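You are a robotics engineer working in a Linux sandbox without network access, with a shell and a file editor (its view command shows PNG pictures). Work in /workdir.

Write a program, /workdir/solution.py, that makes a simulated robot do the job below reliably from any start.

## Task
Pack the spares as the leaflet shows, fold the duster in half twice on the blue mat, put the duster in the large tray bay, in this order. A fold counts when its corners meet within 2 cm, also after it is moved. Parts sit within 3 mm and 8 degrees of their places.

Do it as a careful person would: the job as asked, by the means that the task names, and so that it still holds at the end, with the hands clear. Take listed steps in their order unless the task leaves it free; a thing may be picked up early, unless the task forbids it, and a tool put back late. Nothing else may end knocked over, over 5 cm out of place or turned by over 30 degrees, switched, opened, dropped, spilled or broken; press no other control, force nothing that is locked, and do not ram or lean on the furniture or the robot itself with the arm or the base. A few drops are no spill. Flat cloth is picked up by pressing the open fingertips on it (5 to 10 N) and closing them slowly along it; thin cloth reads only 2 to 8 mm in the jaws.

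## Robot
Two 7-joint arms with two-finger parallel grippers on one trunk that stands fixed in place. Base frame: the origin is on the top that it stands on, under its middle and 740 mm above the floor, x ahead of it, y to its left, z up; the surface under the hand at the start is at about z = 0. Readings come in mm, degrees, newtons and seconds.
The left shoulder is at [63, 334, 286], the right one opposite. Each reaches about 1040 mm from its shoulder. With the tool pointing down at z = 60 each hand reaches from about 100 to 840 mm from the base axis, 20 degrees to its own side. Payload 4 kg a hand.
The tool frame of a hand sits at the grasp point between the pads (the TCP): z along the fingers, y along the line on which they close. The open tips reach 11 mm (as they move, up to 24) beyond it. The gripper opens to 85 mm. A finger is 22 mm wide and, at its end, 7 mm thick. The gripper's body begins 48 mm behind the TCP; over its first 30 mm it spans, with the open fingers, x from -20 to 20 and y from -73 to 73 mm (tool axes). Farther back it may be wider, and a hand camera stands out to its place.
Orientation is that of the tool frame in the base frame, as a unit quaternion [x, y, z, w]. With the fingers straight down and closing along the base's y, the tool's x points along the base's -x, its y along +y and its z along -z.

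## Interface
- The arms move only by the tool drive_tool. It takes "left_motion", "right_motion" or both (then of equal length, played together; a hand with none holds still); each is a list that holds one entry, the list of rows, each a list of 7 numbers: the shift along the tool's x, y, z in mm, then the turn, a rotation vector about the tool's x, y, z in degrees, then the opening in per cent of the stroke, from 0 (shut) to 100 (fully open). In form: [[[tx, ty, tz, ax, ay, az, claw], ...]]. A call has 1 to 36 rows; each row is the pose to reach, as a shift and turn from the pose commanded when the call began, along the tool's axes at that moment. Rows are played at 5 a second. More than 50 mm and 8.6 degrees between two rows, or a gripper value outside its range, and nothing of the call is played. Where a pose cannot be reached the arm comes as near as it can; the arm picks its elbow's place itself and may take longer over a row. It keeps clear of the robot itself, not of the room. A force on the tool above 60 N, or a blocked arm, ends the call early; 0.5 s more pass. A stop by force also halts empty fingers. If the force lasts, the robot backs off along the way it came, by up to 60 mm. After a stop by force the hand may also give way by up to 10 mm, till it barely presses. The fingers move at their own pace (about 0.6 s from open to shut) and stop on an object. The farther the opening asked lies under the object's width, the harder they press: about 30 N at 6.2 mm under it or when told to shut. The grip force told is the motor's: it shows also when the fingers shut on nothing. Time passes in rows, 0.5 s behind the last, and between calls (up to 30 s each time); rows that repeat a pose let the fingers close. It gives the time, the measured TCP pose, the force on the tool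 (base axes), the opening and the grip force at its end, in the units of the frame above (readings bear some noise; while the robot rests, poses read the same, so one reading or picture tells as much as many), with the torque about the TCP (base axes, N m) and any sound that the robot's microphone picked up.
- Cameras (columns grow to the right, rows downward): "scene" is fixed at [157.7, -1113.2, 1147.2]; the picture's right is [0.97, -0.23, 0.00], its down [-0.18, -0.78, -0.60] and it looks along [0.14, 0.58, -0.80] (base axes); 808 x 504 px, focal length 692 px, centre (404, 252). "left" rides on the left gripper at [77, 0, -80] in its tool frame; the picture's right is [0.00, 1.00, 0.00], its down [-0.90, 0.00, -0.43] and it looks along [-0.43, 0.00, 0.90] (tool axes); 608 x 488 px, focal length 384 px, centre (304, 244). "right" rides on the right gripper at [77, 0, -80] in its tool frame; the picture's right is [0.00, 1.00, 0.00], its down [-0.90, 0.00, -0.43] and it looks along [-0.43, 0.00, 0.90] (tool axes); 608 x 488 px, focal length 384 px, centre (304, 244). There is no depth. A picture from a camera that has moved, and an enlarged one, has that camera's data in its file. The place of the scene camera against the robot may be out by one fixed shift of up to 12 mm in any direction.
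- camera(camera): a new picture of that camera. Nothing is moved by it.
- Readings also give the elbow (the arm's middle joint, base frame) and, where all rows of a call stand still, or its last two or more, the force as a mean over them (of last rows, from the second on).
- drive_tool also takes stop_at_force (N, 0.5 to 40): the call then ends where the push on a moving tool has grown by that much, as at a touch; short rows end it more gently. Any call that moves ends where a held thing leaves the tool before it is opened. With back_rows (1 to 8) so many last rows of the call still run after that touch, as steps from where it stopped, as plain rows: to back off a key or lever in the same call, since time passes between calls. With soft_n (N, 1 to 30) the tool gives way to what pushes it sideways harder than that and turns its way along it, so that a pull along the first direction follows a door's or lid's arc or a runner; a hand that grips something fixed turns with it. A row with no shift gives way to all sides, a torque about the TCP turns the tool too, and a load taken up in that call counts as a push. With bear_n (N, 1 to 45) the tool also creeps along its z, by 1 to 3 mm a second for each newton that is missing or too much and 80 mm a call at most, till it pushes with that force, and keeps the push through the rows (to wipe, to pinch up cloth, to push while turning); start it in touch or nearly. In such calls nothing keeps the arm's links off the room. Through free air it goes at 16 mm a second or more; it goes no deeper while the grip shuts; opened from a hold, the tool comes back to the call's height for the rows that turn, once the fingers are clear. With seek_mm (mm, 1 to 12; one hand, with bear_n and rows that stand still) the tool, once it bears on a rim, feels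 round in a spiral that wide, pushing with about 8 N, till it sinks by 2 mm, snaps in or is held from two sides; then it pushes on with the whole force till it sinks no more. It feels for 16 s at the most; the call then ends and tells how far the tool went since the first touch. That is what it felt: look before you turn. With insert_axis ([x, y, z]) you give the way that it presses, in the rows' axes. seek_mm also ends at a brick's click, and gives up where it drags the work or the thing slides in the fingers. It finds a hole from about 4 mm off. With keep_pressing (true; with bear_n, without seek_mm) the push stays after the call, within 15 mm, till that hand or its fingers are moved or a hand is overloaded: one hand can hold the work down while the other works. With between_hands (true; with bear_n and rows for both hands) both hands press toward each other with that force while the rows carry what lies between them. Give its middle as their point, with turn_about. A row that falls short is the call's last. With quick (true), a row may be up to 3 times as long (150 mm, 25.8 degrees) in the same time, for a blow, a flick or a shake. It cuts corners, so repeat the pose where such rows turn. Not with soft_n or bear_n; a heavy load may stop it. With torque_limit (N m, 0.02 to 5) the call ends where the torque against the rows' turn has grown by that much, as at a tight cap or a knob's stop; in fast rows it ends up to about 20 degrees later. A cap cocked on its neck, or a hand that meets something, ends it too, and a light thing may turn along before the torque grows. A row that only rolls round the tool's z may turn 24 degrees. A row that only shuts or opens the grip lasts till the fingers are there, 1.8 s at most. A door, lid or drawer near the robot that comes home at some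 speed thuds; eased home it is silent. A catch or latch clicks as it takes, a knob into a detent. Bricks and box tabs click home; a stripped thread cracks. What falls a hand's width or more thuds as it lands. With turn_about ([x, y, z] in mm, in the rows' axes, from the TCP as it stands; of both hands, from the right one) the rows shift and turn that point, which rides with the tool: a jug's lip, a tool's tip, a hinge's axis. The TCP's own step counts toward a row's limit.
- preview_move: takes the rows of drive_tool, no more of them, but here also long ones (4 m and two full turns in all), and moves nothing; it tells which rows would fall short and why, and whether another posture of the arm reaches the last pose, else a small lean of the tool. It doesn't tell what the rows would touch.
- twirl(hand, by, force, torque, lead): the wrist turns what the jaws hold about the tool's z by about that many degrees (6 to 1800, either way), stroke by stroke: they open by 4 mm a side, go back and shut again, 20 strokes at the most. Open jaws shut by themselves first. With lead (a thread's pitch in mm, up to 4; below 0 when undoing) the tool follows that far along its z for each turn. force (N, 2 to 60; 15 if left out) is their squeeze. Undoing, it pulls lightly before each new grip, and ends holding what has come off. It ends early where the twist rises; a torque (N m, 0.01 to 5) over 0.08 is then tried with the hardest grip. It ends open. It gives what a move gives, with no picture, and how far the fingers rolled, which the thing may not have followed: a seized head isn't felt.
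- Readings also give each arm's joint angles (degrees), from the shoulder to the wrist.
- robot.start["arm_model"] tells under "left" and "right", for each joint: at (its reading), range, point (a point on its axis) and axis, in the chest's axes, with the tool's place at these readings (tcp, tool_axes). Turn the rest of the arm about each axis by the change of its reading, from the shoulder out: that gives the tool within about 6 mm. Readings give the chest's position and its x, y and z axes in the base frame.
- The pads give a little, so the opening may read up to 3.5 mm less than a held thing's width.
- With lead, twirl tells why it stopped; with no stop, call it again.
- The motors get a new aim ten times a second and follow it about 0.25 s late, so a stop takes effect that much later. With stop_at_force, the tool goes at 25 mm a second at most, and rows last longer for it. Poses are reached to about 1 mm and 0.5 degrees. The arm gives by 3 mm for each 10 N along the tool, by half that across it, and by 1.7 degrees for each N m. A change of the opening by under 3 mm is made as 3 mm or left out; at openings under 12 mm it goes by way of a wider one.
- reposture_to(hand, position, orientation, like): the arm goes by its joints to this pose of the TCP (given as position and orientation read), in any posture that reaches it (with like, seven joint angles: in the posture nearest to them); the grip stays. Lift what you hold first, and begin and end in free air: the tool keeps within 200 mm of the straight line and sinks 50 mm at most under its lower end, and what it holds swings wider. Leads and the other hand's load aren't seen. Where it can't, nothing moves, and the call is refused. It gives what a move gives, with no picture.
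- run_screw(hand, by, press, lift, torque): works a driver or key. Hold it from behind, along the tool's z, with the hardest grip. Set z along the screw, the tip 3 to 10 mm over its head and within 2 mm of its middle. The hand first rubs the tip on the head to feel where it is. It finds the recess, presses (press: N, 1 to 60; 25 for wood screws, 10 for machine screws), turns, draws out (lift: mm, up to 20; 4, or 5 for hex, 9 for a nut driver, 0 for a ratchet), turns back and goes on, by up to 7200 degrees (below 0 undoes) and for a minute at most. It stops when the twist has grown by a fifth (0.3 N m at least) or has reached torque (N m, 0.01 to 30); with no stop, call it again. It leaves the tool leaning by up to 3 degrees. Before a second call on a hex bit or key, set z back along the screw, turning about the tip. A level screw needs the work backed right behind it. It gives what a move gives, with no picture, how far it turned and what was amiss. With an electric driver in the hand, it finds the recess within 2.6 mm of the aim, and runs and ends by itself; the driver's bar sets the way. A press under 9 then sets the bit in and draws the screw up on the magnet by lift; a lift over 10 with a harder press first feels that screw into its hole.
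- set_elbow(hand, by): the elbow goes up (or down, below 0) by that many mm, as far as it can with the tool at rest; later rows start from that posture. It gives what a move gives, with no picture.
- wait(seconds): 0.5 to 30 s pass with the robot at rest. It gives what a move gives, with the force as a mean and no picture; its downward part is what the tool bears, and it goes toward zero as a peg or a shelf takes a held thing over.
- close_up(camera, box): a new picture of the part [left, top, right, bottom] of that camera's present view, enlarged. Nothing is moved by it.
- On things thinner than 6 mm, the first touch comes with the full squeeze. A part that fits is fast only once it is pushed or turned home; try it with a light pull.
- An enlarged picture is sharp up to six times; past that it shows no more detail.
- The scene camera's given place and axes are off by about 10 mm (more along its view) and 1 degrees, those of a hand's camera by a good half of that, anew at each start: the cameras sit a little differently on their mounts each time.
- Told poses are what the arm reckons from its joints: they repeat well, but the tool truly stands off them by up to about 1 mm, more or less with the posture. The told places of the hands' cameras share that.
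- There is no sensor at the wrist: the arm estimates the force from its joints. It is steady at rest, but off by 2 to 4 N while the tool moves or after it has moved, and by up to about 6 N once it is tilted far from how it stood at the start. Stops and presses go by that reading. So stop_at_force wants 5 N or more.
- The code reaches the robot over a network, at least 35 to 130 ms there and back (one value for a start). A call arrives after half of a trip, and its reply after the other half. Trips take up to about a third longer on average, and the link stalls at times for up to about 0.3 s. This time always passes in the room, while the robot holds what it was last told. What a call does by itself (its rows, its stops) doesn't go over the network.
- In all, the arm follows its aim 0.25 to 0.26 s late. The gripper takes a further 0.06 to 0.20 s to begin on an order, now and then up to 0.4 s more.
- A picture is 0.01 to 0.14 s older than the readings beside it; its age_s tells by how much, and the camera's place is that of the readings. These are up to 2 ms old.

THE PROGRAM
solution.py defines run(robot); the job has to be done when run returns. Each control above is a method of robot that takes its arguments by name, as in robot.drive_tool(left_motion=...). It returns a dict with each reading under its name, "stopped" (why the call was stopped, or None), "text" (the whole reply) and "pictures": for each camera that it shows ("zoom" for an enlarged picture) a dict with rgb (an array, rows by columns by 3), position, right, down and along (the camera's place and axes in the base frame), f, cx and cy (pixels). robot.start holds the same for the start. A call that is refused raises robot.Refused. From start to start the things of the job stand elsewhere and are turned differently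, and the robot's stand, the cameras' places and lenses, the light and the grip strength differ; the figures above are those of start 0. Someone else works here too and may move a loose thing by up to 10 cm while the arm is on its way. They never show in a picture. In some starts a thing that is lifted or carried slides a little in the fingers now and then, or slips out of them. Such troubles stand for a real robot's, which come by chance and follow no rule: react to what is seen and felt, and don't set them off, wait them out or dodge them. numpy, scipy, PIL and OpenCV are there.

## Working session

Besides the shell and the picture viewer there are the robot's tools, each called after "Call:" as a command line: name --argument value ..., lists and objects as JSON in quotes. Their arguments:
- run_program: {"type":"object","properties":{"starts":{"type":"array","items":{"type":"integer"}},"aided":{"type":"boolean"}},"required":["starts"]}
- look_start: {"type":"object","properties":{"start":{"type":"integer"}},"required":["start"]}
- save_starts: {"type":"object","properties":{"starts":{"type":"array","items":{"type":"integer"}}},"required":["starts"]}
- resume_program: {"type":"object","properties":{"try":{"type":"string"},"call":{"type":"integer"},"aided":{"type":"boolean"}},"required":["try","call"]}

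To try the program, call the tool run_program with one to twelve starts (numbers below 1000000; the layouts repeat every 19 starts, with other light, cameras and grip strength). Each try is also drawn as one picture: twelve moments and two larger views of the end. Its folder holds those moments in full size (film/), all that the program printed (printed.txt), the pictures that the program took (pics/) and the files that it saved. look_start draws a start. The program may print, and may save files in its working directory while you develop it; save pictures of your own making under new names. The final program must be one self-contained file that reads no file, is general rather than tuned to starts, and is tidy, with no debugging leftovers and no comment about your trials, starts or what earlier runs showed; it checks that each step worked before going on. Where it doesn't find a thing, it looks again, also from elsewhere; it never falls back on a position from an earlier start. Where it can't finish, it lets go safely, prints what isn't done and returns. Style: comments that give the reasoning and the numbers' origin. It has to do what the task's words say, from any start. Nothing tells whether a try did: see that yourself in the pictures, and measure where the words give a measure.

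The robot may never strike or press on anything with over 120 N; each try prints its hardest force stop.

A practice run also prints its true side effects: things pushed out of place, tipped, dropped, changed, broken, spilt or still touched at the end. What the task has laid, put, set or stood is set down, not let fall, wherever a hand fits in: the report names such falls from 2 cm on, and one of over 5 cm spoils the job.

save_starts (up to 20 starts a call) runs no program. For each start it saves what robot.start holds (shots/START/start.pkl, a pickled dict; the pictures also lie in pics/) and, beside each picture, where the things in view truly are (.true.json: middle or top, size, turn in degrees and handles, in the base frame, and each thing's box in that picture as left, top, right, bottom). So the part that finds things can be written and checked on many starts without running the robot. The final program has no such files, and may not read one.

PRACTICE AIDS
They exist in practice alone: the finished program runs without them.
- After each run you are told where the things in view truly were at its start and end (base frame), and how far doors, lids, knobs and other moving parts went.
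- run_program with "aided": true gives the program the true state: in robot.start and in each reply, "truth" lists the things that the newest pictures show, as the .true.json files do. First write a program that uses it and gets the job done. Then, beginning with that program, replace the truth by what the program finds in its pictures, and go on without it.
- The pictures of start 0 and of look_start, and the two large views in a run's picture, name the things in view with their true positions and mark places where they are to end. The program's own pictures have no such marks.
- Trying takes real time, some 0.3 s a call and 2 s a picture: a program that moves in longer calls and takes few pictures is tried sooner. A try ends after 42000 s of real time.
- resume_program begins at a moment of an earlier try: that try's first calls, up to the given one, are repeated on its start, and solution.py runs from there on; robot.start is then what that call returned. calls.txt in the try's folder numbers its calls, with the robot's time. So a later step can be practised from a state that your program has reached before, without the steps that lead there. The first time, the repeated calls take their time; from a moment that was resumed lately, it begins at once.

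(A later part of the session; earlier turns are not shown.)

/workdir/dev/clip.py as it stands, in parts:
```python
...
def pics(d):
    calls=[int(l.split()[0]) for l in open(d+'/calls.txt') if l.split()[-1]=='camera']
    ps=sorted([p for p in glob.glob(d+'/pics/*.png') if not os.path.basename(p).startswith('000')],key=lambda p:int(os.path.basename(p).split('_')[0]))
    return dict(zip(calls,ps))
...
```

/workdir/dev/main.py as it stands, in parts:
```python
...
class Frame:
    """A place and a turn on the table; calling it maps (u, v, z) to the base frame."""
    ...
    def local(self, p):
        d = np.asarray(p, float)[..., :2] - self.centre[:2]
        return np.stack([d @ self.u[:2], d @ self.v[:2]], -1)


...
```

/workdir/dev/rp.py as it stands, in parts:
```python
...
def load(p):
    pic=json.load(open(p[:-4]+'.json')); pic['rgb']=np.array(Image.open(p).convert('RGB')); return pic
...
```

Call:
run_program --starts '[148,149,150,151,152,153,154,155,156,157,158,159]'

```text
start 148: the program ran to its end; ended at 879 s after 562 calls; force stops 0; side effects: none; picture: runs/205_start148/film.png
truly, at the start (base frame, mm): spares tray middle [354.0, -403.0, 12.0], turned -45.0 degrees; red wire nozzle middle [513.0, -630.0, 23.0], turned -35.0 degrees; yellow wire nozzle middle [381.0, -624.0, 23.0], turned -56.0 degrees; green wire nozzle middle [582.0, -563.0, 23.0], turned -51.0 degrees; spare sensor middle [600.0, -420.0, 23.0], turned -26.0 degrees; oil dropper middle [652.0, -438.0, 37.0], turned -16.0 degrees; grease pot middle [445.0, -651.0, 16.0], turned -62.0 degrees; test wire spool middle [493.0, -518.0, 17.0], turned -52.0 degrees; fuse pack middle [449.0, -560.0, 16.0], turned -26.0 degrees; duster middle [148.0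, -157.0, 23.0], its own corners [[51.0, -182.0, 16.0], [137.0, -205.0, 5.0], [158.0, -205.0, 18.0], [185.0, -83.0, 4.0]], 24% lying open; blue mat top [124.0, -166.0, 3.0], turned -45.0 degrees; large tray bay top [309.0, -448.0, 4.0], turned -45.0 degrees; leaflet middle [580.0, -145.0, 133.0], turned -46.0 degrees
truly, at the end (base frame, mm): spares tray middle [355.0, -404.0, 12.0], turned -46.0 degrees; red wire nozzle middle [345.0, -301.0, 27.0], turned -34.0 degrees; yellow wire nozzle middle [383.0, -339.0, 27.0], turned -64.0 degrees; green wire nozzle middle [421.0, -378.0, 27.0], turned -42.0 degrees; spare sensor middle [458.0, -417.0, 27.0], turned -27.0 degrees; oil dropper middle [391.0, -256.0, 41.0], turned -13.0 degrees; grease pot middle [429.0, -293.0, 20.0], turned -44.0 degrees; test wire spool middle [466.0, -333.0, 21.0], turned -43.0 degrees; fuse pack middle [504.0, -371.0, 20.0], turned -45.0 degrees; duster middle [320.0, -463.0, 10.0], its own corners [[331.0, -380.0, 18.0], [327.0, -391.0, 16.0], [327.0, -370.0, 15.0], [330.0, -371.0, 5.0]], 24% lying open; blue mat top [124.0, -166.0, 3.0], turned -45.0 degrees; large tray bay top [310.0, -448.0, 4.0], turned -46.0 degrees; leaflet middle [580.0, -145.0, 133.0], turned -46.0 degrees
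Done: the spares are packed, and the folded duster lies in the bay.

start 149: the program ran to its end; ended at 1478 s after 731 calls; force stops 0; side effects: none; picture: runs/205_start149/film.png
truly, at the start (base frame, mm): spares tray middle [354.0, -403.0, 12.0], turned -45.0 degrees; red wire nozzle middle [538.0, -580.0, 23.0], turned -46.0 degrees; yellow wire nozzle middle [400.0, -603.0, 23.0], turned -41.0 degrees; green wire nozzle middle [508.0, -629.0, 23.0], turned -16.0 degrees; spare sensor middle [611.0, -355.0, 23.0], turned -37.0 degrees; oil dropper middle [649.0, -448.0, 37.0], turned -8.0 degrees; grease pot middle [406.0, -674.0, 16.0], turned -32.0 degrees; test wire spool middle [490.0, -501.0, 17.0], turned -52.0 degrees; fuse pack middle [482.0, -567.0, 16.0], turned -61.0 degrees; duster middle [148.0, -157.0, 23.0], its own corners [[51.0, -182.0, 16.0], [137.0, -205.0, 5.0], [158.0, -205.0, 18.0], [185.0, -83.0, 4.0]], 24% lying open; blue mat top [124.0, -166.0, 3.0], turned -45.0 degrees; large tray bay top [309.0, -448.0, 4.0], turned -45.0 degrees; leaflet middle [603.0, -126.0, 133.0], turned -52.0 degrees
truly, at the end (base frame, mm): spares tray middle [354.0, -400.0, 12.0], turned -45.0 degrees; red wire nozzle middle [342.0, -296.0, 27.0], turned -46.0 degrees; yellow wire nozzle middle [380.0, -334.0, 27.0], turned -41.0 degrees; green wire nozzle middle [419.0, -371.0, 27.0], turned -15.0 degrees; spare sensor middle [458.0, -410.0, 27.0], turned -36.0 degrees; oil dropper middle [387.0, -250.0, 41.0], turned -11.0 degrees; grease pot middle [426.0, -288.0, 20.0], turned -45.0 degrees; test wire spool middle [464.0, -325.0, 21.0], turned -52.0 degrees; fuse pack middle [504.0, -364.0, 20.0], turned -45.0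 degrees; duster middle [207.0, -67.0, 11.0], its own corners [[177.0, -151.0, 4.0], [164.0, 51.0, 4.0], [115.0, -122.0, 26.0], [343.0, -165.0, 23.0]], 48% lying open; blue mat top [124.0, -166.0, 3.0], turned -45.0 degrees; large tray bay top [310.0, -445.0, 4.0], turned -45.0 degrees
Not good enough: in the bay the corners are 15 mm apart, and the top one stands 16 mm high.
The attempt at the duster has failed at 724 s.
Not good enough: the duster does not come to lie flat.
The attempt at the duster has failed at 1466 s.
Not done: the duster is not folded and put away (it does not lie in the bay with its corners together).

start 150: the program ran to its end; ended at 1463 s after 814 calls; force stops 0; side effects: pressed on cell spares with the arm or base; picture: runs/205_start150/film.png
truly, at the start (base frame, mm): spares tray middle [389.0, -438.0, 12.0], turned -45.0 degrees; red wire nozzle middle [565.0, -654.0, 23.0], turned -68.0 degrees; yellow wire nozzle middle [430.0, -607.0, 23.0], turned -25.0 degrees; green wire nozzle middle [585.0, -617.0, 23.0], turned -65.0 degrees; spare sensor middle [617.0, -457.0, 23.0], turned -24.0 degrees; oil dropper middle [612.0, -565.0, 37.0], turned -26.0 degrees; grease pot middle [404.0, -663.0, 16.0], turned -78.0 degrees; test wire spool middle [542.0, -519.0, 17.0], turned -28.0 degrees; fuse pack middle [501.0, -571.0, 16.0], turned -75.0 degrees; duster middle [184.0, -192.0, 23.0], its own corners [[86.0, -217.0, 16.0], [173.0, -241.0, 5.0], [193.0, -240.0, 18.0], [220.0, -118.0, 4.0]], 24% lying open; blue mat top [159.0, -202.0, 3.0], turned -45.0 degrees; large tray bay top [344.0, -483.0, 4.0], turned -45.0 degrees; leaflet middle [577.0, -175.0, 133.0], turned -51.0 degrees
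truly, at the end (base frame, mm): spares tray middle [397.0, -440.0, 12.0], turned -46.0 degrees; red wire nozzle middle [387.0, -336.0, 27.0], turned -77.0 degrees; yellow wire nozzle middle [424.0, -374.0, 27.0], turned -25.0 degrees; green wire nozzle middle [463.0, -413.0, 27.0], turned -34.0 degrees; spare sensor middle [501.0, -452.0, 27.0], turned -24.0 degrees; oil dropper middle [433.0, -291.0, 41.0], turned -31.0 degrees; grease pot middle [472.0, -330.0, 20.0], turned 134.0 degrees; test wire spool middle [508.0, -368.0, 21.0], turned -29.0 degrees; fuse pack middle [547.0, -408.0, 20.0], turned -46.0 degrees; duster middle [374.0, -497.0, 9.0], its own corners [[376.0, -406.0, 7.0], [379.0, -405.0, 8.0], [381.0, -408.0, 11.0], [371.0, -425.0, 7.0]], 26% lying open; blue mat top [159.0, -202.0, 3.0], turned -45.0 degrees; large tray bay top [351.0, -484.0, 4.0], turned -46.0 degrees; leaflet middle [587.0, -172.0, 133.0], turned -53.0 degrees
Not good enough: the stack is 4.1 mm thick at its corner and 4.6 mm farther in.
The attempt at the duster has failed at 736 s.
Done: the spares are packed, and the folded duster lies in the bay.

start 151: the program ran to its end; ended at 1616 s after 809 calls; force stops 0; side effects: none; picture: runs/205_start151/film.png
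truly, at the start (base frame, mm): spares tray middle [354.0, -403.0, 12.0], turned -45.0 degrees; red wire nozzle middle [574.0, -561.0, 23.0], turned -42.0 degrees; yellow wire nozzle middle [394.0, -611.0, 23.0], turned -33.0 degrees; green wire nozzle middle [541.0, -606.0, 23.0], turned -32.0 degrees; spare sensor middle [604.0, -425.0, 23.0], turned -52.0 degrees; oil dropper middle [635.0, -475.0, 37.0], turned -31.0 degrees; grease pot middle [485.0, -641.0, 16.0], turned -74.0 degrees; test wire spool middle [503.0, -471.0, 17.0], turned -49.0 degrees; fuse pack middle [452.0, -533.0, 16.0], turned -23.0 degrees; duster middle [148.0, -157.0, 23.0], its own corners [[51.0, -182.0, 16.0], [137.0, -205.0, 5.0], [158.0, -205.0, 18.0], [185.0, -83.0, 4.0]], 24% lying open; blue mat top [124.0, -166.0, 3.0], turned -45.0 degrees; large tray bay top [309.0, -448.0, 4.0], turned -45.0 degrees; leaflet middle [594.0, -119.0, 133.0], turned -36.0 degrees
truly, at the end (base frame, mm): spares tray middle [352.0, -403.0, 12.0], turned -45.0 degrees; red wire nozzle middle [340.0, -299.0, 27.0], turned -41.0 degrees; yellow wire nozzle middle [379.0, -337.0, 27.0], turned -32.0 degrees; green wire nozzle middle [418.0, -375.0, 27.0], turned -32.0 degrees; spare sensor middle [455.0, -414.0, 27.0], turned -53.0 degrees; oil dropper middle [386.0, -253.0, 41.0], turned -32.0 degrees; grease pot middle [424.0, -292.0, 20.0], turned -45.0 degrees; test wire spool middle [463.0, -330.0, 21.0], turned -50.0 degrees; fuse pack middle [501.0, -369.0, 20.0], turned -45.0 degrees; duster middle [323.0, -464.0, 10.0], its own corners [[296.0, -385.0, 7.0], [320.0, -381.0, 8.0], [327.0, -375.0, 9.0], [320.0, -383.0, 8.0]], 26% lying open; blue mat top [124.0, -166.0, 3.0], turned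 -45.0 degrees; large tray bay top [308.0, -448.0, 4.0], turned -45.0 degrees
Not good enough: in the bay the corners are 13 mm apart, and the top one stands 16 mm high.
The attempt at the duster has failed at 706 s.
Not good enough: in the bay the corners are 19 mm apart, and the top one stands 19 mm high.
The attempt at the duster has failed at 1609 s.
Not done: the duster is not folded and put away (it does not lie in the bay with its corners together).

start 152: the program ran to its end; ended at 819 s after 480 calls; force stops 0; side effects: none; picture: runs/205_start152/film.png
truly, at the start (base frame, mm): spares tray middle [389.0, -438.0, 12.0], turned -45.0 degrees; red wire nozzle middle [608.0, -462.0, 23.0], turned -26.0 degrees; yellow wire nozzle middle [434.0, -600.0, 23.0], turned -18.0 degrees; green wire nozzle middle [576.0, -572.0, 23.0], turned -57.0 degrees; spare sensor middle [660.0, -409.0, 23.0], turned -68.0 degrees; oil dropper middle [600.0, -630.0, 37.0], turned -82.0 degrees; grease pot middle [521.0, -691.0, 16.0], turned -14.0 degrees; test wire spool middle [541.0, -516.0, 17.0], turned -57.0 degrees; fuse pack middle [497.0, -552.0, 16.0], turned -34.0 degrees; duster middle [184.0, -192.0, 23.0], its own corners [[86.0, -217.0, 16.0], [173.0, -241.0, 5.0], [193.0, -240.0, 18.0], [220.0, -118.0, 4.0]], 24% lying open; blue mat top [159.0, -202.0, 3.0], turned -45.0 degrees; large tray bay top [344.0, -483.0, 4.0], turned -45.0 degrees; leaflet middle [567.0, -94.0, 133.0], turned -63.0 degrees
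truly, at the end (base frame, mm): spares tray middle [385.0, -439.0, 12.0], turned -47.0 degrees; red wire nozzle middle [377.0, -334.0, 27.0], turned -27.0 degrees; yellow wire nozzle middle [414.0, -374.0, 27.0], turned -19.0 degrees; green wire nozzle middle [451.0, -414.0, 27.0], turned -57.0 degrees; spare sensor middle [489.0, -453.0, 27.0], turned -67.0 degrees; oil dropper middle [424.0, -290.0, 41.0], turned -83.0 degrees; grease pot middle [462.0, -330.0, 20.0], turned -46.0 degrees; test wire spool middle [498.0, -370.0, 21.0], turned -9.0 degrees; fuse pack middle [536.0, -410.0, 20.0], turned -47.0 degrees; duster middle [358.0, -496.0, 9.0], its own corners [[368.0, -402.0, 9.0], [358.0, -408.0, 7.0], [354.0, -407.0, 5.0], [363.0, -410.0, 21.0]], 26% lying open; blue mat top [159.0, -202.0, 3.0], turned -45.0 degrees; large tray bay top [339.0, -482.0, 4.0], turned -47.0 degrees
Done: the spares are packed, and the folded duster lies in the bay.

start 153: the program ran to its end; ended at 782 s after 486 calls; force stops 0; side effects: none; picture: runs/205_start153/film.png
truly, at the start (base frame, mm): spares tray middle [354.0, -403.0, 12.0], turned -45.0 degrees; red wire nozzle middle [577.0, -396.0, 23.0], turned -83.0 degrees; yellow wire nozzle middle [415.0, -602.0, 23.0], turned -61.0 degrees; green wire nozzle middle [588.0, -547.0, 23.0], turned -43.0 degrees; spare sensor middle [564.0, -450.0, 23.0], turned -37.0 degrees; oil dropper middle [628.0, -462.0, 37.0], turned -27.0 degrees; grease pot middle [480.0, -595.0, 16.0], turned -67.0 degrees; test wire spool middle [499.0, -496.0, 17.0], turned -12.0 degrees; fuse pack middle [359.0, -629.0, 16.0], turned -25.0 degrees; duster middle [148.0, -157.0, 23.0], its own corners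 [[51.0, -182.0, 16.0], [137.0, -205.0, 5.0], [158.0, -205.0, 18.0], [185.0, -83.0, 4.0]], 24% lying open; blue mat top [124.0, -166.0, 3.0], turned -45.0 degrees; large tray bay top [309.0, -448.0, 4.0], turned -45.0 degrees; leaflet middle [586.0, -112.0, 133.0], turned -34.0 degrees
truly, at the end (base frame, mm): spares tray middle [352.0, -403.0, 12.0], turned -45.0 degrees; red wire nozzle middle [341.0, -299.0, 27.0], turned 124.0 degrees; yellow wire nozzle middle [379.0, -337.0, 27.0], turned -60.0 degrees; green wire nozzle middle [418.0, -376.0, 27.0], turned -43.0 degrees; spare sensor middle [456.0, -414.0, 27.0], turned -36.0 degrees; oil dropper middle [386.0, -254.0, 41.0], turned -27.0 degrees; grease pot middle [424.0, -292.0, 20.0], turned -45.0 degrees; test wire spool middle [463.0, -329.0, 21.0], turned -12.0 degrees; fuse pack middle [501.0, -369.0, 20.0], turned -45.0 degrees; duster middle [324.0, -459.0, 9.0], its own corners [[325.0, -367.0, 8.0], [331.0, -372.0, 9.0], [329.0, -366.0, 5.0], [328.0, -367.0, 7.0]], 24% lying open; blue mat top [124.0, -166.0, 3.0], turned -45.0 degrees; large tray bay top [308.0, -448.0, 4.0], turned -45.0 degrees
Done: the spares are packed, and the folded duster lies in the bay.

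start 154: the program ran to its end; ended at 756 s after 484 calls; force stops 0; side effects: none; picture: runs/205_start154/film.png
truly, at the start (base frame, mm): spares tray middle [389.0, -438.0, 12.0], turned -45.0 degrees; red wire nozzle middle [576.0, -645.0, 23.0], turned -29.0 degrees; yellow wire nozzle middle [417.0, -675.0, 23.0], turned -8.0 degrees; green wire nozzle middle [534.0, -682.0, 23.0], turned -29.0 degrees; spare sensor middle [574.0, -487.0, 23.0], turned -34.0 degrees; oil dropper middle [662.0, -529.0, 37.0], turned -29.0 degrees; grease pot middle [477.0, -666.0, 16.0], turned -54.0 degrees; test wire spool middle [530.0, -533.0, 17.0], turned -51.0 degrees; fuse pack middle [506.0, -614.0, 16.0], turned -10.0 degrees; duster middle [184.0, -192.0, 23.0], its own corners [[86.0, -217.0, 16.0], [173.0, -241.0, 5.0], [193.0, -240.0, 18.0], [220.0, -118.0, 4.0]], 24% lying open; blue mat top [159.0, -201.0, 3.0], turned -45.0 degrees; large tray bay top [344.0, -483.0, 4.0], turned -45.0 degrees; leaflet middle [563.0, -163.0, 133.0], turned -52.0 degrees
truly, at the end (base frame, mm): spares tray middle [388.0, -438.0, 12.0], turned -45.0 degrees; red wire nozzle middle [377.0, -334.0, 27.0], turned -30.0 degrees; yellow wire nozzle middle [415.0, -372.0, 27.0], turned -8.0 degrees; green wire nozzle middle [453.0, -410.0, 27.0], turned -29.0 degrees; spare sensor middle [492.0, -449.0, 27.0], turned -34.0 degrees; oil dropper middle [421.0, -288.0, 41.0], turned -29.0 degrees; grease pot middle [460.0, -327.0, 20.0], turned -43.0 degrees; test wire spool middle [498.0, -365.0, 21.0], turned -57.0 degrees; fuse pack middle [537.0, -403.0, 20.0], turned 135.0 degrees; duster middle [361.0, -500.0, 10.0], its own corners [[364.0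, -411.0, 9.0], [356.0, -410.0, 10.0], [355.0, -409.0, 5.0], [364.0, -413.0, 18.0]], 26% lying open; blue mat top [159.0, -201.0, 3.0], turned -45.0 degrees; large tray bay top [344.0, -483.0, 4.0], turned -45.0 degrees; leaflet middle [563.0, -163.0, 133.0], turned -52.0 degrees
Done: the spares are packed, and the folded duster lies in the bay.

start 155: the program ran to its end; ended at 1270 s after 651 calls; force stops 0; side effects: none; picture: runs/205_start155/film.png
truly, at the start (base frame, mm): spares tray middle [389.0, -438.0, 12.0], turned -45.0 degrees; red wire nozzle middle [581.0, -627.0, 23.0], turned -62.0 degrees; yellow wire nozzle middle [387.0, -651.0, 23.0], turned -61.0 degrees; green wire nozzle middle [572.0, -583.0, 23.0], turned -32.0 degrees; spare sensor middle [640.0, -463.0, 23.0], turned -20.0 degrees; oil dropper middle [648.0, -558.0, 37.0], turned -32.0 degrees; grease pot middle [454.0, -704.0, 16.0], turned -15.0 degrees; test wire spool middle [543.0, -535.0, 17.0], turned -78.0 degrees; fuse pack middle [472.0, -638.0, 16.0], turned -56.0 degrees; duster middle [184.0, -192.0, 23.0], its own corners [[86.0, -217.0, 16.0], [173.0, -241.0, 5.0], [193.0, -240.0, 18.0], [220.0, -118.0, 4.0]], 24% lying open; blue mat top [159.0, -201.0, 3.0], turned -45.0 degrees; large tray bay top [344.0, -483.0, 4.0], turned -45.0 degrees; leaflet middle [614.0, -139.0, 133.0], turned -54.0 degrees
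truly, at the end (base frame, mm): spares tray middle [391.0, -437.0, 12.0], turned -46.0 degrees; red wire nozzle middle [383.0, -333.0, 27.0], turned -61.0 degrees; yellow wire nozzle middle [420.0, -371.0, 27.0], turned -60.0 degrees; green wire nozzle middle [458.0, -410.0, 27.0], turned -33.0 degrees; spare sensor middle [495.0, -450.0, 27.0], turned -20.0 degrees; oil dropper middle [428.0, -288.0, 41.0], turned -34.0 degrees; grease pot middle [466.0, -327.0, 20.0], turned -44.0 degrees; test wire spool middle [504.0, -366.0, 21.0], turned -78.0 degrees; fuse pack middle [542.0, -405.0, 20.0], turned -46.0 degrees; duster middle [367.0, -500.0, 9.0], its own corners [[369.0, -405.0, 6.0], [370.0, -410.0, 5.0], [382.0, -416.0, 19.0], [367.0, -408.0, 11.0]], 25% lying open; blue mat top [159.0, -201.0, 3.0], turned -45.0 degrees; large tray bay top [346.0, -481.0, 4.0], turned -46.0 degrees; leaflet middle [614.0, -139.0, 133.0], turned -54.0 degrees
Not good enough: the second fold's corners are 29 mm off.
The attempt at the duster has failed at 701 s.
Not good enough: in the bay the corners are 20 mm apart, and the top one stands 15 mm high.
The attempt at the duster has failed at 1266 s.
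Not done: the duster is not folded and put away (it does not lie in the bay with its corners together).

start 156: the program ran to its end; ended at 643 s after 400 calls; force stops 0; side effects: none; picture: runs/205_start156/film.png
truly, at the start (base frame, mm): spares tray middle [354.0, -403.0, 12.0], turned -45.0 degrees; red wire nozzle middle [575.0, -557.0, 23.0], turned -39.0 degrees; yellow wire nozzle middle [421.0, -592.0, 23.0], turned -28.0 degrees; green wire nozzle middle [384.0, -618.0, 23.0], turned -31.0 degrees; spare sensor middle [600.0, -439.0, 23.0], turned -41.0 degrees; oil dropper middle [596.0, -509.0, 37.0], turned -61.0 degrees; grease pot middle [436.0, -653.0, 16.0], turned -18.0 degrees; test wire spool middle [504.0, -490.0, 17.0], turned -46.0 degrees; fuse pack middle [447.0, -523.0, 16.0], turned -40.0 degrees; duster middle [148.0, -157.0, 23.0], its own corners [[51.0, -182.0, 16.0], [137.0, -205.0, 5.0], [158.0, -205.0, 18.0], [185.0, -83.0, 4.0]], 24% lying open; blue mat top [124.0, -166.0, 3.0], turned -45.0 degrees; large tray bay top [309.0, -448.0, 4.0], turned -45.0 degrees; leaflet middle [580.0, -166.0, 133.0], turned -54.0 degrees
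truly, at the end (base frame, mm): spares tray middle [352.0, -404.0, 12.0], turned -47.0 degrees; red wire nozzle middle [345.0, -299.0, 27.0], turned -38.0 degrees; yellow wire nozzle middle [382.0, -339.0, 27.0], turned -29.0 degrees; green wire nozzle middle [418.0, -378.0, 27.0], turned -32.0 degrees; spare sensor middle [455.0, -418.0, 27.0], turned -38.0 degrees; oil dropper middle [392.0, -255.0, 41.0], turned -63.0 degrees; grease pot middle [429.0, -295.0, 20.0], turned 133.0 degrees; test wire spool middle [465.0, -335.0, 21.0], turned -48.0 degrees; fuse pack middle [503.0, -375.0, 20.0], turned -47.0 degrees; duster middle [324.0, -460.0, 9.0], its own corners [[335.0, -365.0, 6.0], [329.0, -371.0, 9.0], [325.0, -370.0, 5.0], [328.0, -371.0, 6.0]], 26% lying open; blue mat top [124.0, -166.0, 3.0], turned -45.0 degrees; large tray bay top [306.0, -447.0, 4.0], turned -47.0 degrees; leaflet middle [580.0, -166.0, 133.0], turned -54.0 degrees
Done: the spares are packed, and the folded duster lies in the bay.

start 157: the program ran to its end; ended at 1003 s after 559 calls; force stops 0; side effects: none; picture: runs/205_start157/film.png
truly, at the start (base frame, mm): spares tray middle [389.0, -438.0, 12.0], turned -45.0 degrees; red wire nozzle middle [598.0, -586.0, 23.0], turned -48.0 degrees; yellow wire nozzle middle [369.0, -655.0, 23.0], turned -57.0 degrees; green wire nozzle middle [518.0, -644.0, 23.0], turned -29.0 degrees; spare sensor middle [606.0, -453.0, 23.0], turned -54.0 degrees; oil dropper middle [685.0, -488.0, 37.0], turned -16.0 degrees; grease pot middle [466.0, -682.0, 16.0], turned -34.0 degrees; test wire spool middle [532.0, -559.0, 17.0], turned -41.0 degrees; fuse pack middle [566.0, -499.0, 16.0], turned -11.0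 degrees; duster middle [184.0, -192.0, 23.0], its own corners [[86.0, -217.0, 16.0], [173.0, -241.0, 5.0], [193.0, -240.0, 18.0], [220.0, -118.0, 4.0]], 24% lying open; blue mat top [159.0, -201.0, 3.0], turned -45.0 degrees; large tray bay top [344.0, -483.0, 4.0], turned -45.0 degrees; leaflet middle [588.0, -138.0, 133.0], turned -33.0 degrees
truly, at the end (base frame, mm): spares tray middle [389.0, -438.0, 12.0], turned -45.0 degrees; red wire nozzle middle [378.0, -333.0, 27.0], turned -49.0 degrees; yellow wire nozzle middle [416.0, -371.0, 27.0], turned -57.0 degrees; green wire nozzle middle [455.0, -409.0, 27.0], turned -29.0 degrees; spare sensor middle [493.0, -449.0, 27.0], turned -54.0 degrees; oil dropper middle [423.0, -288.0, 41.0], turned -16.0 degrees; grease pot middle [462.0, -326.0, 20.0], turned -46.0 degrees; test wire spool middle [500.0, -364.0, 21.0], turned -41.0 degrees; fuse pack middle [539.0, -403.0, 20.0], turned 135.0 degrees; duster middle [365.0, -494.0, 9.0], its own corners [[366.0, -405.0, 8.0], [366.0, -402.0, 18.0], [364.0, -401.0, 16.0], [362.0, -405.0, 8.0]], 26% lying open; blue mat top [159.0, -201.0, 3.0], turned -45.0 degrees; large tray bay top [345.0, -482.0, 4.0], turned -45.0 degrees
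Done: the spares are packed, and the folded duster lies in the bay.

start 158: the program ran to its end; ended at 802 s after 487 calls; force stops 0; side effects: none; picture: runs/205_start158/film.png
truly, at the start (base frame, mm): spares tray middle [389.0, -438.0, 12.0], turned -45.0 degrees; red wire nozzle middle [615.0, -475.0, 23.0], turned -31.0 degrees; yellow wire nozzle middle [413.0, -666.0, 23.0], turned -77.0 degrees; green wire nozzle middle [561.0, -465.0, 23.0], turned -75.0 degrees; spare sensor middle [615.0, -416.0, 23.0], turned -34.0 degrees; oil dropper middle [577.0, -654.0, 37.0], turned -20.0 degrees; grease pot middle [475.0, -702.0, 16.0], turned -46.0 degrees; test wire spool middle [552.0, -526.0, 17.0], turned -35.0 degrees; fuse pack middle [452.0, -638.0, 16.0], turned -69.0 degrees; duster middle [184.0, -192.0, 23.0], its own corners [[86.0, -217.0, 16.0], [173.0, -241.0, 5.0], [193.0, -240.0, 18.0], [220.0, -118.0, 4.0]], 24% lying open; blue mat top [159.0, -202.0, 3.0], turned -45.0 degrees; large tray bay top [344.0, -483.0, 4.0], turned -45.0 degrees; leaflet middle [606.0, -135.0, 133.0], turned -55.0 degrees
truly, at the end (base frame, mm): spares tray middle [388.0, -438.0, 12.0], turned -45.0 degrees; red wire nozzle middle [377.0, -334.0, 27.0], turned 103.0 degrees; yellow wire nozzle middle [415.0, -372.0, 27.0], turned -77.0 degrees; green wire nozzle middle [454.0, -411.0, 27.0], turned -76.0 degrees; spare sensor middle [492.0, -449.0, 27.0], turned -33.0 degrees; oil dropper middle [422.0, -288.0, 41.0], turned -19.0 degrees; grease pot middle [460.0, -326.0, 20.0], turned -45.0 degrees; test wire spool middle [498.0, -365.0, 21.0], turned -34.0 degrees; fuse pack middle [537.0, -404.0, 20.0], turned -44.0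 degrees; duster middle [364.0, -498.0, 10.0], its own corners [[354.0, -403.0, 7.0], [364.0, -410.0, 10.0], [359.0, -406.0, 6.0], [362.0, -408.0, 7.0]], 26% lying open; blue mat top [159.0, -202.0, 3.0], turned -45.0 degrees; large tray bay top [344.0, -483.0, 4.0], turned -45.0 degrees; leaflet middle [606.0, -135.0, 133.0], turned -55.0 degrees
Done: the spares are packed, and the folded duster lies in the bay.

start 159: the program ran to its end; ended at 866 s after 483 calls; force stops 0; side effects: none; picture: runs/205_start159/film.png
truly, at the start (base frame, mm): spares tray middle [354.0, -403.0, 12.0], turned -45.0 degrees; red wire nozzle middle [575.0, -561.0, 23.0], turned -18.0 degrees; yellow wire nozzle middle [359.0, -650.0, 23.0], turned -48.0 degrees; green wire nozzle middle [539.0, -516.0, 23.0], turned -22.0 degrees; spare sensor middle [570.0, -323.0, 23.0], turned -23.0 degrees; oil dropper middle [484.0, -583.0, 37.0], turned -52.0 degrees; grease pot middle [453.0, -638.0, 16.0], turned -64.0 degrees; test wire spool middle [504.0, -468.0, 17.0], turned -46.0 degrees; fuse pack middle [433.0, -551.0, 16.0], turned -58.0 degrees; duster middle [148.0, -157.0, 23.0], its own corners [[51.0, -182.0, 16.0], [137.0, -205.0, 5.0], [158.0, -205.0, 18.0], [185.0, -83.0, 4.0]], 24% lying open; large tray bay top [309.0, -448.0, 4.0], turned -45.0 degrees; leaflet middle [614.0, -134.0, 133.0], turned -49.0 degrees
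truly, at the end (base frame, mm): spares tray middle [360.0, -406.0, 12.0], turned -48.0 degrees; red wire nozzle middle [355.0, -301.0, 27.0], turned -17.0 degrees; yellow wire nozzle middle [392.0, -342.0, 27.0], turned -48.0 degrees; green wire nozzle middle [428.0, -381.0, 27.0], turned -22.0 degrees; spare sensor middle [464.0, -423.0, 27.0], turned -22.0 degrees; oil dropper middle [403.0, -258.0, 41.0], turned -57.0 degrees; grease pot middle [440.0, -299.0, 20.0], turned -49.0 degrees; test wire spool middle [474.0, -340.0, 21.0], turned -47.0 degrees; fuse pack middle [511.0, -380.0, 20.0], turned -47.0 degrees; duster middle [332.0, -469.0, 10.0], its own corners [[339.0, -378.0, 14.0], [332.0, -384.0, 7.0], [341.0, -380.0, 7.0], [342.0, -387.0, 5.0]], 25% lying open; blue mat top [124.0, -166.0, 3.0], turned -45.0 degrees; large tray bay top [313.0, -447.0, 4.0], turned -48.0 degrees
Done: the spares are packed, and the folded duster lies in the bay.
```

```bash
cd /workdir && cp dev/sol_final.py solution.py && python3 - <<'E'
import numpy as np, itertools
C={148:[[331,-380,18],[327,-391,16],[327,-370,15],[330,-371,5]],
150:[[376,-406,7],[379,-405,8],[381,-408,11],[371,-425,7]],
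151:[[296,-385,7],[320,-381,8],[327,-375,9],[320,-383,8]],
152:[[368,-402,9],[358,-408,7],[354,-407,5],[363,-410,21]],
153:[[325,-367,8],[331,-372,9],[329,-366,5],[328,-367,7]],
154:[[364,-411,9],[356,-410,10],[355,-409,5],[364,-413,18]],
155:[[369,-405,6],[370,-410,5],[382,-416,19],[367,-408,11]],
156:[[335,-365,6],[329,-371,9],[325,-370,5],[328,-371,6]],
157:[[366,-405,8],[366,-402,18],[364,-401,16],[362,-405,8]],
158:[[354,-403,7],[364,-410,10],[359,-406,6],[362,-408,7]],
159:[[339,-378,14],[332,-384,7],[341,-380,7],[342,-387,5]]}
for k,c in C.items():
    c=np.array(c,float); print(k, round(max(np.linalg.norm(a-b) for a,b in itertools.combinations(c,2)),1))
E
ls runs/205_start150; head -5 runs/205_start150/calls.txt | cut -c1-200; grep -n -i "blocked\|arm" runs/205_start150/calls.txt | cut -c1-220 | head -20; grep -l "cell spares" -r runs/*/printed.txt 2>/dev/null | head
```

```text
148 23.0
150 21.6
151 32.6
152 18.6
153 7.9
154 16.3
155 21.4
156 11.2
157 11.2
158 12.6
159 13.1
calls.txt
film
film.png
pics
printed.txt
solution.py
1 1.4 s drive_tool
2 6.1 s drive_tool
3 10.9 s drive_tool
4 11.0 s camera
5 12.0 s drive_tool
```

View /workdir/runs/205_start150/film.png

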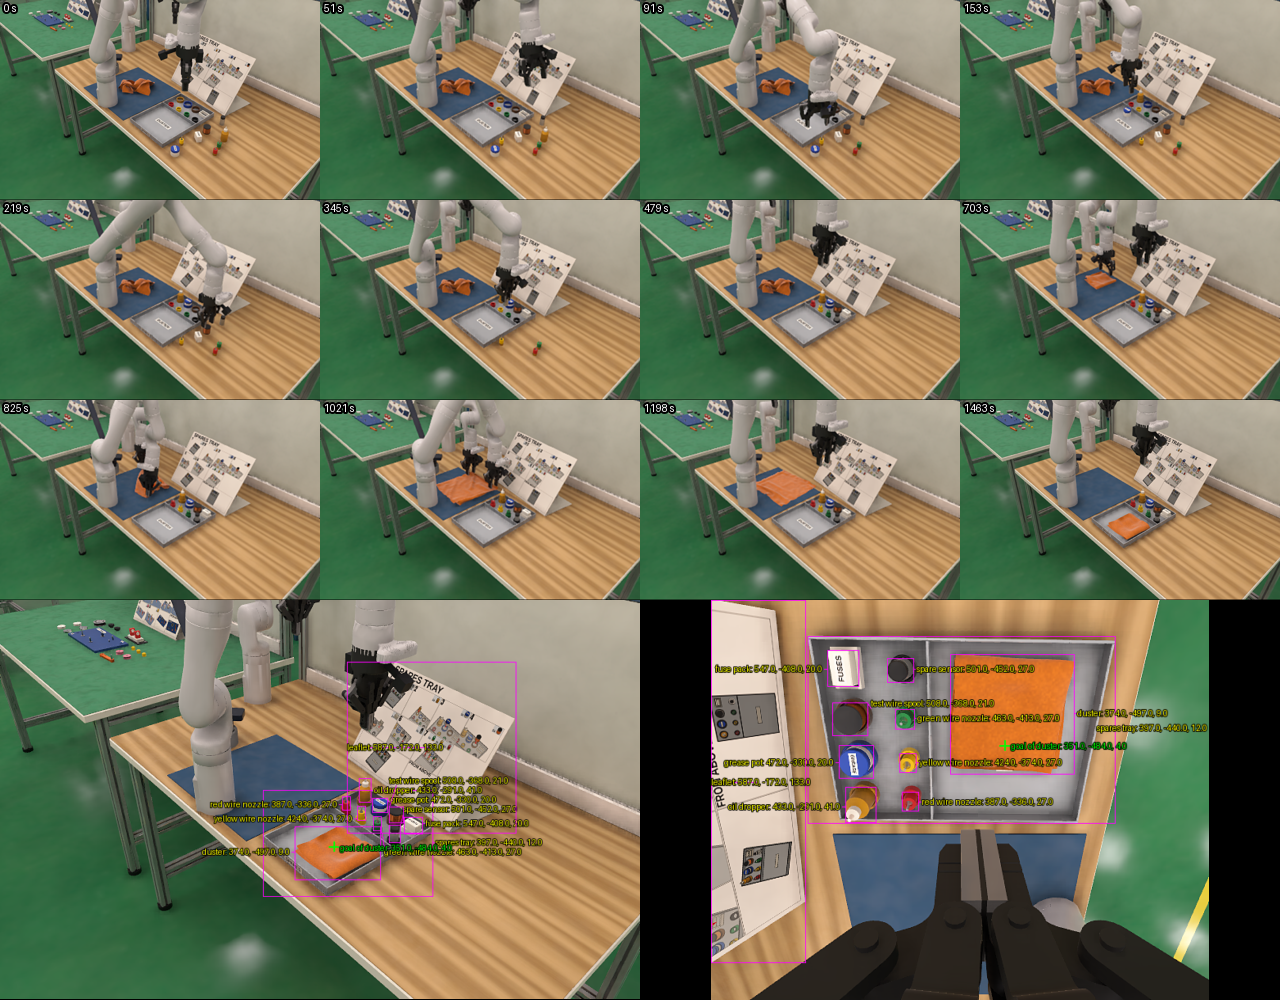

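```bash
cd /workdir && sed -n 1,60p dev/src/g_fold.py; sed -n 625,762p dev/src/g_fold.py
```

```text
# --------------------------------------------------------------------------- the duster

CLOTH_TOP = MAT_TOP + 2.0
# Mat coordinates that leave room for both hands between the trunk, the right arm's foot, the leaflet and the tray.
RIGHT_HEM, NEAR_HEM, FAR_HEM = 160.0, -65.0, 205.0
FOLDED = DUSTER / 2 + 3   # width across a fold: its two halves never lie quite flush
MEET = 20.0     # how near to each other the corners of a fold have to be
LIP = 13.0      # the least height that is allowed for at the top corner
LAG = 7.0       # how far carrying the stack sets its top layer back; the next one goes half as far
LAYER = 0.85    # thickness of the cloth under a pressing finger
STACK = 4.0     # what four layers raise a finger by, when it is sent to press them
PINCH = 45.0    # opening from which flat cloth is gathered
NIP = 38.0      # the same for a fold: just enough for one arch, with nothing over to make a pleat
INSET = 18.0    # from a corner to the middle of the fingers that hold it
OTHER = {"left": "right", "right": "left"}
ABREAST, WIDEST = 195.0, 285.0   # least and greatest distance of the hands side by side
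PATIENCE = 7200.0                # seconds after which the duster is not begun again


class Folder:
    """Spreads the duster, folds it and lays it in the bay."""

    def __init__(self, bench):
        self.bench, self.arms, self.mat = bench, bench.arms, bench.mat
        self.yaw = self.mat.yaw + 180   # jaws across the line between the hands, cameras toward the tray
        self.sure = []                  # places known to be the cloth's own corners
        self.used = []                  # places where it was last held
        self.repeats = 1                # how often in a row it was held there
        self.drawn = None               # the way that it was last drawn over the mat

    def late(self):
        """Whether this is the last attempt, which is carried through as well as it goes."""
        return self.arms.now["time_s"] > PATIENCE

    # ---- looking

    def view_of(self, hand, place, height):
        """The outline from right above `place`. The camera is tipped so that it shows above the fingers."""
        pose = Pose.looking(at_height(place, 0) - self.mat.u * height * np.tan(np.radians(13)),
                            height / np.cos(np.radians(13)), self.yaw, 13)
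        view = self.bench.look(hand, pose)
        self.bench.unwind()
        return Outline(view, CLOTH_TOP)

    def survey(self, place=None):
        """The whole outline, wherever the duster has got to."""
        mat = self.mat
        place = mat(0, 70) if place is None else place
        self.bench.park("right")
        for hand, place in (("left", place), ("left", mat(-120, 120)), ("right", mat(300, 0)), ("left", mat(20, 250))):
            if hand == "right":
                self.bench.park("left")
            outline = self.view_of(hand, place, 540)
            if outline.area and not outline.whole and np.hypot(*(outline.middle - place)[:2]) > 40:
                outline = self.view_of(hand, outline.middle, 560)
            if outline.area:
                return outline
            self.bench.park(hand)
        way = unit(hem.u - hem.v)
        at_corner, inside = self.feel(hand, (bare, hem.centre + (within - 7) * way, hem.centre + 29 * way),
                                      135 + wrap(bearing(way) - 45, 180))
        return passes(max(STACK - at_corner, inside - STACK) < 0.55,   # a layer more or less makes 0.9 mm, the arm's friction 0.3
                      f"the stack is {at_corner:.1f} mm thick at its corner and {inside:.1f} mm farther in")

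    def measure(self, hand, place, height=330, length=FOLDED):
        """Outline and corners of the folded duster, the open right and left ones first; no corners unless
        it is about half its width by this length. A pleat may take 30 mm off a side and do no harm."""
        self.bench.park(OTHER[hand])
        outline = self.view_of(hand, place, height)
        if not passes(outline.area, "the duster does not show where it should lie"):
            return outline, None
        quad = outline.quad(self.mat.yaw)
        log(" measure", lengths(quad), *outline.misfit(quad), outline.whole, snap=1)
        off = abs(lengths(quad) - (length, FOLDED) * 2).max()
        return outline, quad if passes(off < 33, f"a side of the folded duster is {off:.0f} mm off its length") else None

    def fold(self):
        """Spread it and fold it twice. True if it is fit to be put away."""
        if not passes((quad := self.spread()) is not None, "the duster does not come to lie flat"):
            return False
        self.fold_once(quad)
        self.sure, self.used, self.drawn = [], [], None
        seen, hidden = {}, {}
        for rounds in range(5):
            outline, quad = self.measure("left", self.mat(30, 95), 500, DUSTER + 6)
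            if quad is None:
                break
            tops, lacks = self.overlap(quad, seen, hidden)
            log(" HALF", lacks.ravel())
            if rounds < 2 and self.even_up(quad, tops, lacks):
                continue
            even = np.linalg.norm(lacks, axis=1).max() < MEET and abs(lengths(quad) - (DUSTER + 6, FOLDED) * 2).max() < 18
            if not passes(even, "the first fold is askew") and not self.late():
                self.unfold(quad, tops)
                break
            if self.fold_twice(outline, quad, -lacks[0, 0]):
                hem = Frame(tops[1], bearing(quad[0] - quad[1]))
                hem = Frame((hem(*lacks[1] / 2) + quad[1]) / 2, hem.yaw)
                return self.match_page(quad, hem) and self.evenly_stacked("left", hem(-50, -10, MAT_TOP), hem, 13) or self.late()
        return False

    # ---- putting away

    def stow(self):
        """Take it by the second fold, which leaves its corners untouched, and lay it in the bay.
        False if it wasn't got hold of."""
        arms, tray = self.arms, self.bench.tray
        for _ in range(2):
            outline, quad = self.measure("left", self.mat(-45, 110))
            if quad is None:
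                return False
            ahead = unit(quad[0] + quad[3] - quad[1] - quad[2])
            edge = outline.edge((quad[0] + quad[3]) / 2, -ahead)
            # A deep grip keeps the layers nearly as they lie, where a shallow one draws the upper ones back by 20 mm.
            if depth := self.take_edge("right", edge, -ahead, 135 + wrap(bearing(ahead) - 45), 4, (77, 77, 67), ease=27):
                break
        else:
            return False

        def pose(place, z, way, lean=20, gap=0.0):   # the fingers point back to the cloth that trails from them
            return Pose.of_tips(at_height(place, z), 135 + wrap(bearing(way) - 45), -lean * way, gap)
        start = edge - (depth - 4) * ahead
        gate = tray(-175, -35)
        way = unit(at_height(gate - start - 25 * ahead, 0))
        arms.go(10.0, right=[pose(start + 3 * ahead, 18, ahead, 15), pose(start + 25 * ahead, 40, unit(ahead + way))])
        arms.go(15.0, right=[pose(start + 25 * ahead + 50 * way, 45, way), pose(gate - 30 * way, 50, way), pose(gate, 60, unit(way + tray.u))])
        log("  gate", arms.width("right"), snap=1)
        path = ((-110, 62, 20), (-55, 56, 20), (-10, 32, 20), (32, 12, 15))
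        arms.go(12.0, right=[pose(tray(u, -64), z, tray.u, lean) for u, z, lean in path])
        log("  landed", arms.width("right"), snap=1)
        arms.jaws(3, right=40.0)
        arms.lift(120, "right")
        log("  opened", snap=1)
        self.pat(tray(12, -64), tray(47, -64), 3, 6)
        return True

    def lip(self, top, way):
        """How high the corner over `top`, which points along `way`, stands from the crease that turning the page
        leaves. Seen from low behind, it shows that much farther out."""
        view = self.bench.look("right", Pose.looking(top, 280, self.yaw - 15, 52))
        outline = Outline(view, TRAY_FLOOR + 1)
        if not outline.area:
            return np.inf
        sight = at_height(outline.farthest(way) - view.place, 0)
        return (view.place[2] - TRAY_FLOOR) * (1 - (top - view.place) @ sight / (sight @ sight))

    def looks_neat(self):
        """If all of it lies within the bay's walls, with the corners that show together: the frame of the top corner,
        and how far from under that the others may be."""
        tray = self.bench.tray
        outline, quad = self.measure("right", tray(*BAY_CENTRE))
        if quad is None:
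            return None
        top, other = self.corner("right", quad, 1)
        self.sure = [top]
        at_rim = tray.local(outline.view.hit(outline.view.project(outline.points), TRAY_RIM))
        apart = max(np.linalg.norm((top - p)[:2]) for p in (other, quad[1]))
        lip = self.lip(top, outward(quad, 1))
        log(" APART right", np.linalg.norm(top - other), np.linalg.norm((top - quad[1])[:2]), lip, (abs(at_rim - BAY_CENTRE) - BAY_HALF).max(), snap=1)
        if passes(np.all(abs(at_rim - BAY_CENTRE) < BAY_HALF), "the duster reaches over the bay's wall") and passes(
                np.hypot(apart, max(lip + 2, LIP)) < MEET,   # the lip's height is known to about 2 mm
                f"in the bay the corners are {apart:.0f} mm apart, and the top one stands {lip:.0f} mm high"):
            return Frame(top, bearing(quad[0] - quad[1])), np.sqrt(MEET ** 2 - lip ** 2)
        return None

    def lies_in_bay(self):
        """Whether it lies in the bay with its corners together: by sight, by touch, and by sight again after that."""
        if (seen := self.looks_neat()) is None:
            return False
        hem, within = seen
        u, v = self.bench.tray.local(hem.centre)
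        room = u > -50 and v < DIVIDER - 17   # for the fingers beside the walls
        return room and self.evenly_stacked("right", self.bench.tray(-66, 0, TRAY_FLOOR), hem, within - 2) and self.looks_neat() is not None


def passes(check, complaint):
    """The outcome of a check. One that fails is told."""
    if not check:
        print(f"Not good enough: {complaint}.")
    return bool(check)


def astride(pin, way, yaw, gap, above):
    """The pose with the outside of one fingertip at `pin`, and the other finger along `way`, that far `above` it."""
    lean = np.arcsin(above / (gap + 7))
    return Pose.of_tips(pin + (gap / 2 + 7) * (np.cos(lean) * way + np.sin(lean) * UP), yaw, np.degrees(lean) * way, gap)


def closing(wide):
    """Openings for a slow pinch. Under 12 mm each step would go by way of a wider one, so the last stretch is one step."""
    return [wide, wide, wide, *np.arange(wide - 4, 12.5, -4), 0, 0, 0]


def easing(gap):
    """Openings and rises by which pressing fingers come off the mat and shut on the ridge between them."""
    return (gap, 1), (gap, 3), (gap - 4, 4), ((gap + 9) / 2, 5), (13, 5), (0, 5), (0, 5), (0, 5)
```

```bash
cd /workdir && cat > /tmp/v3.py <<'E'
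import sys,glob; sys.path.insert(0,'/workdir/dev')
import numpy as np, cv2, json
import main as S
from clip import pics
for d,tc in (('205_start150',(389,-438)),('203_start131',(389,-438)),('203_start138',(389,-438)),('205_start157',(389,-438))):
    d='/workdir/runs/'+d
    fs=sorted(glob.glob(d+'/film/*.png')); ims=[cv2.imread(f,0) for f in fs]
    h,w=ims[0].shape; k=w/320
    x0,y0,x1,y1=[int(k*a) for a in (222,52,246,82)]
    t=ims[0][y0:y1,x0:x1]; out=[]
    for f,im in zip(fs,ims):
        if im.shape!=ims[0].shape: continue
        s=cv2.matchTemplate(im[y0-30:y1+30,x0-30:x1+30],t,cv2.TM_CCOEFF_NORMED); i,j=np.unravel_index(s.argmax(),s.shape)
        out.append(f"{f.split('/')[-1][:-4]}:{j-30},{i-30}({s.max():.1f})")
    print(d[-12:],' '.join(out))
    T={int(l.split()[0]):float(l.split()[1]) for l in open(d+'/calls.txt') if l.split()[0].isdigit()}
    tray=S.Frame(tc,-45); row=[]
    for c,p in pics(d).items():
        j=json.load(open(p[:-4]+'.json')); q=np.array(j['position']); u,v=tray.local(q)
        if v>175 and u>-170: row.append(f"{c}/{T.get(c,0):.0f}s {p.split('_')[-1][0]}({u:.0f},{v:.0f},{q[2]:.0f})")
    print('   ',' '.join(row[:45]))
E
timeout 40 python3 /tmp/v3.py
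```

```text
205_start150 00_0s:0,0(1.0) 01_51s:-4,-30(0.4) 02_91s:0,0(1.0) 03_153s:0,0(1.0) 04_219s:0,0(0.9) 05_345s:0,0(1.0) 06_479s:0,0(1.0) 07_703s:0,0(1.0) 08_825s:0,0(1.0) 09_1021s:3,0(0.9) 10_1198s:3,0(0.9) 11_1463s:3,0(1.0)
    12/18s r(57,183,370) 222/307s r(118,219,267) 228/314s r(57,219,266) 454/656s l(-146,181,219) 707/1273s l(-148,180,216)
203_start131 00_0s:0,0(1.0) 01_77s:-8,-6(0.9) 02_167s:-8,-6(0.9) 03_326s:-8,-6(0.9) 04_642s:-8,-6(0.9) 05_887s:-8,-6(0.9) 06_1350s:-8,-6(0.9) 07_1860s:-8,-6(0.9) 08_2418s:-7,-6(0.9) 09_2827s:-7,-6(0.9) 10_3303s:-5,-6(0.9) 11_3724s:-5,-6(0.9)
    12/20s r(49,185,370) 332/555s l(-150,176,217) 799/1675s l(-152,175,216)
203_start138 00_0s:0,0(1.0) 01_81s:0,0(1.0) 02_172s:0,0(0.7) 03_358s:0,0(0.7) 04_700s:0,0(1.0) 05_963s:0,0(0.9) 06_1329s:6,-1(0.9) 07_1826s:6,-1(0.9) 08_2495s:7,-1(0.9) 09_2915s:7,-1(0.9) 10_3407s:7,-1(0.9) 11_3859s:7,-1(0.9)
    12/19s r(48,194,370) 362/575s l(-140,183,216) 1069/2249s l(-138,180,216) 1377/2969s l(-142,183,218) 1387/2985s l(-143,182,218) 1689/3679s l(-135,176,217) 1699/3700s l(-137,175,217) 1709/3720s l(-149,190,217)
205_start157 00_0s:0,0(1.0) 01_38s:0,0(0.9) 02_78s:0,0(0.9) 03_118s:0,0(1.0) 04_168s:-27,22(0.3) 05_235s:0,0(0.4) 06_327s:0,0(1.0) 07_456s:0,0(1.0) 08_629s:0,0(0.9) 09_736s:6,-1(0.9) 10_865s:6,-1(0.9) 11_1003s:6,-1(0.9)
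    12/18s r(51,183,370) 442/789s l(-147,176,218) 452/810s l(-147,177,218)
```

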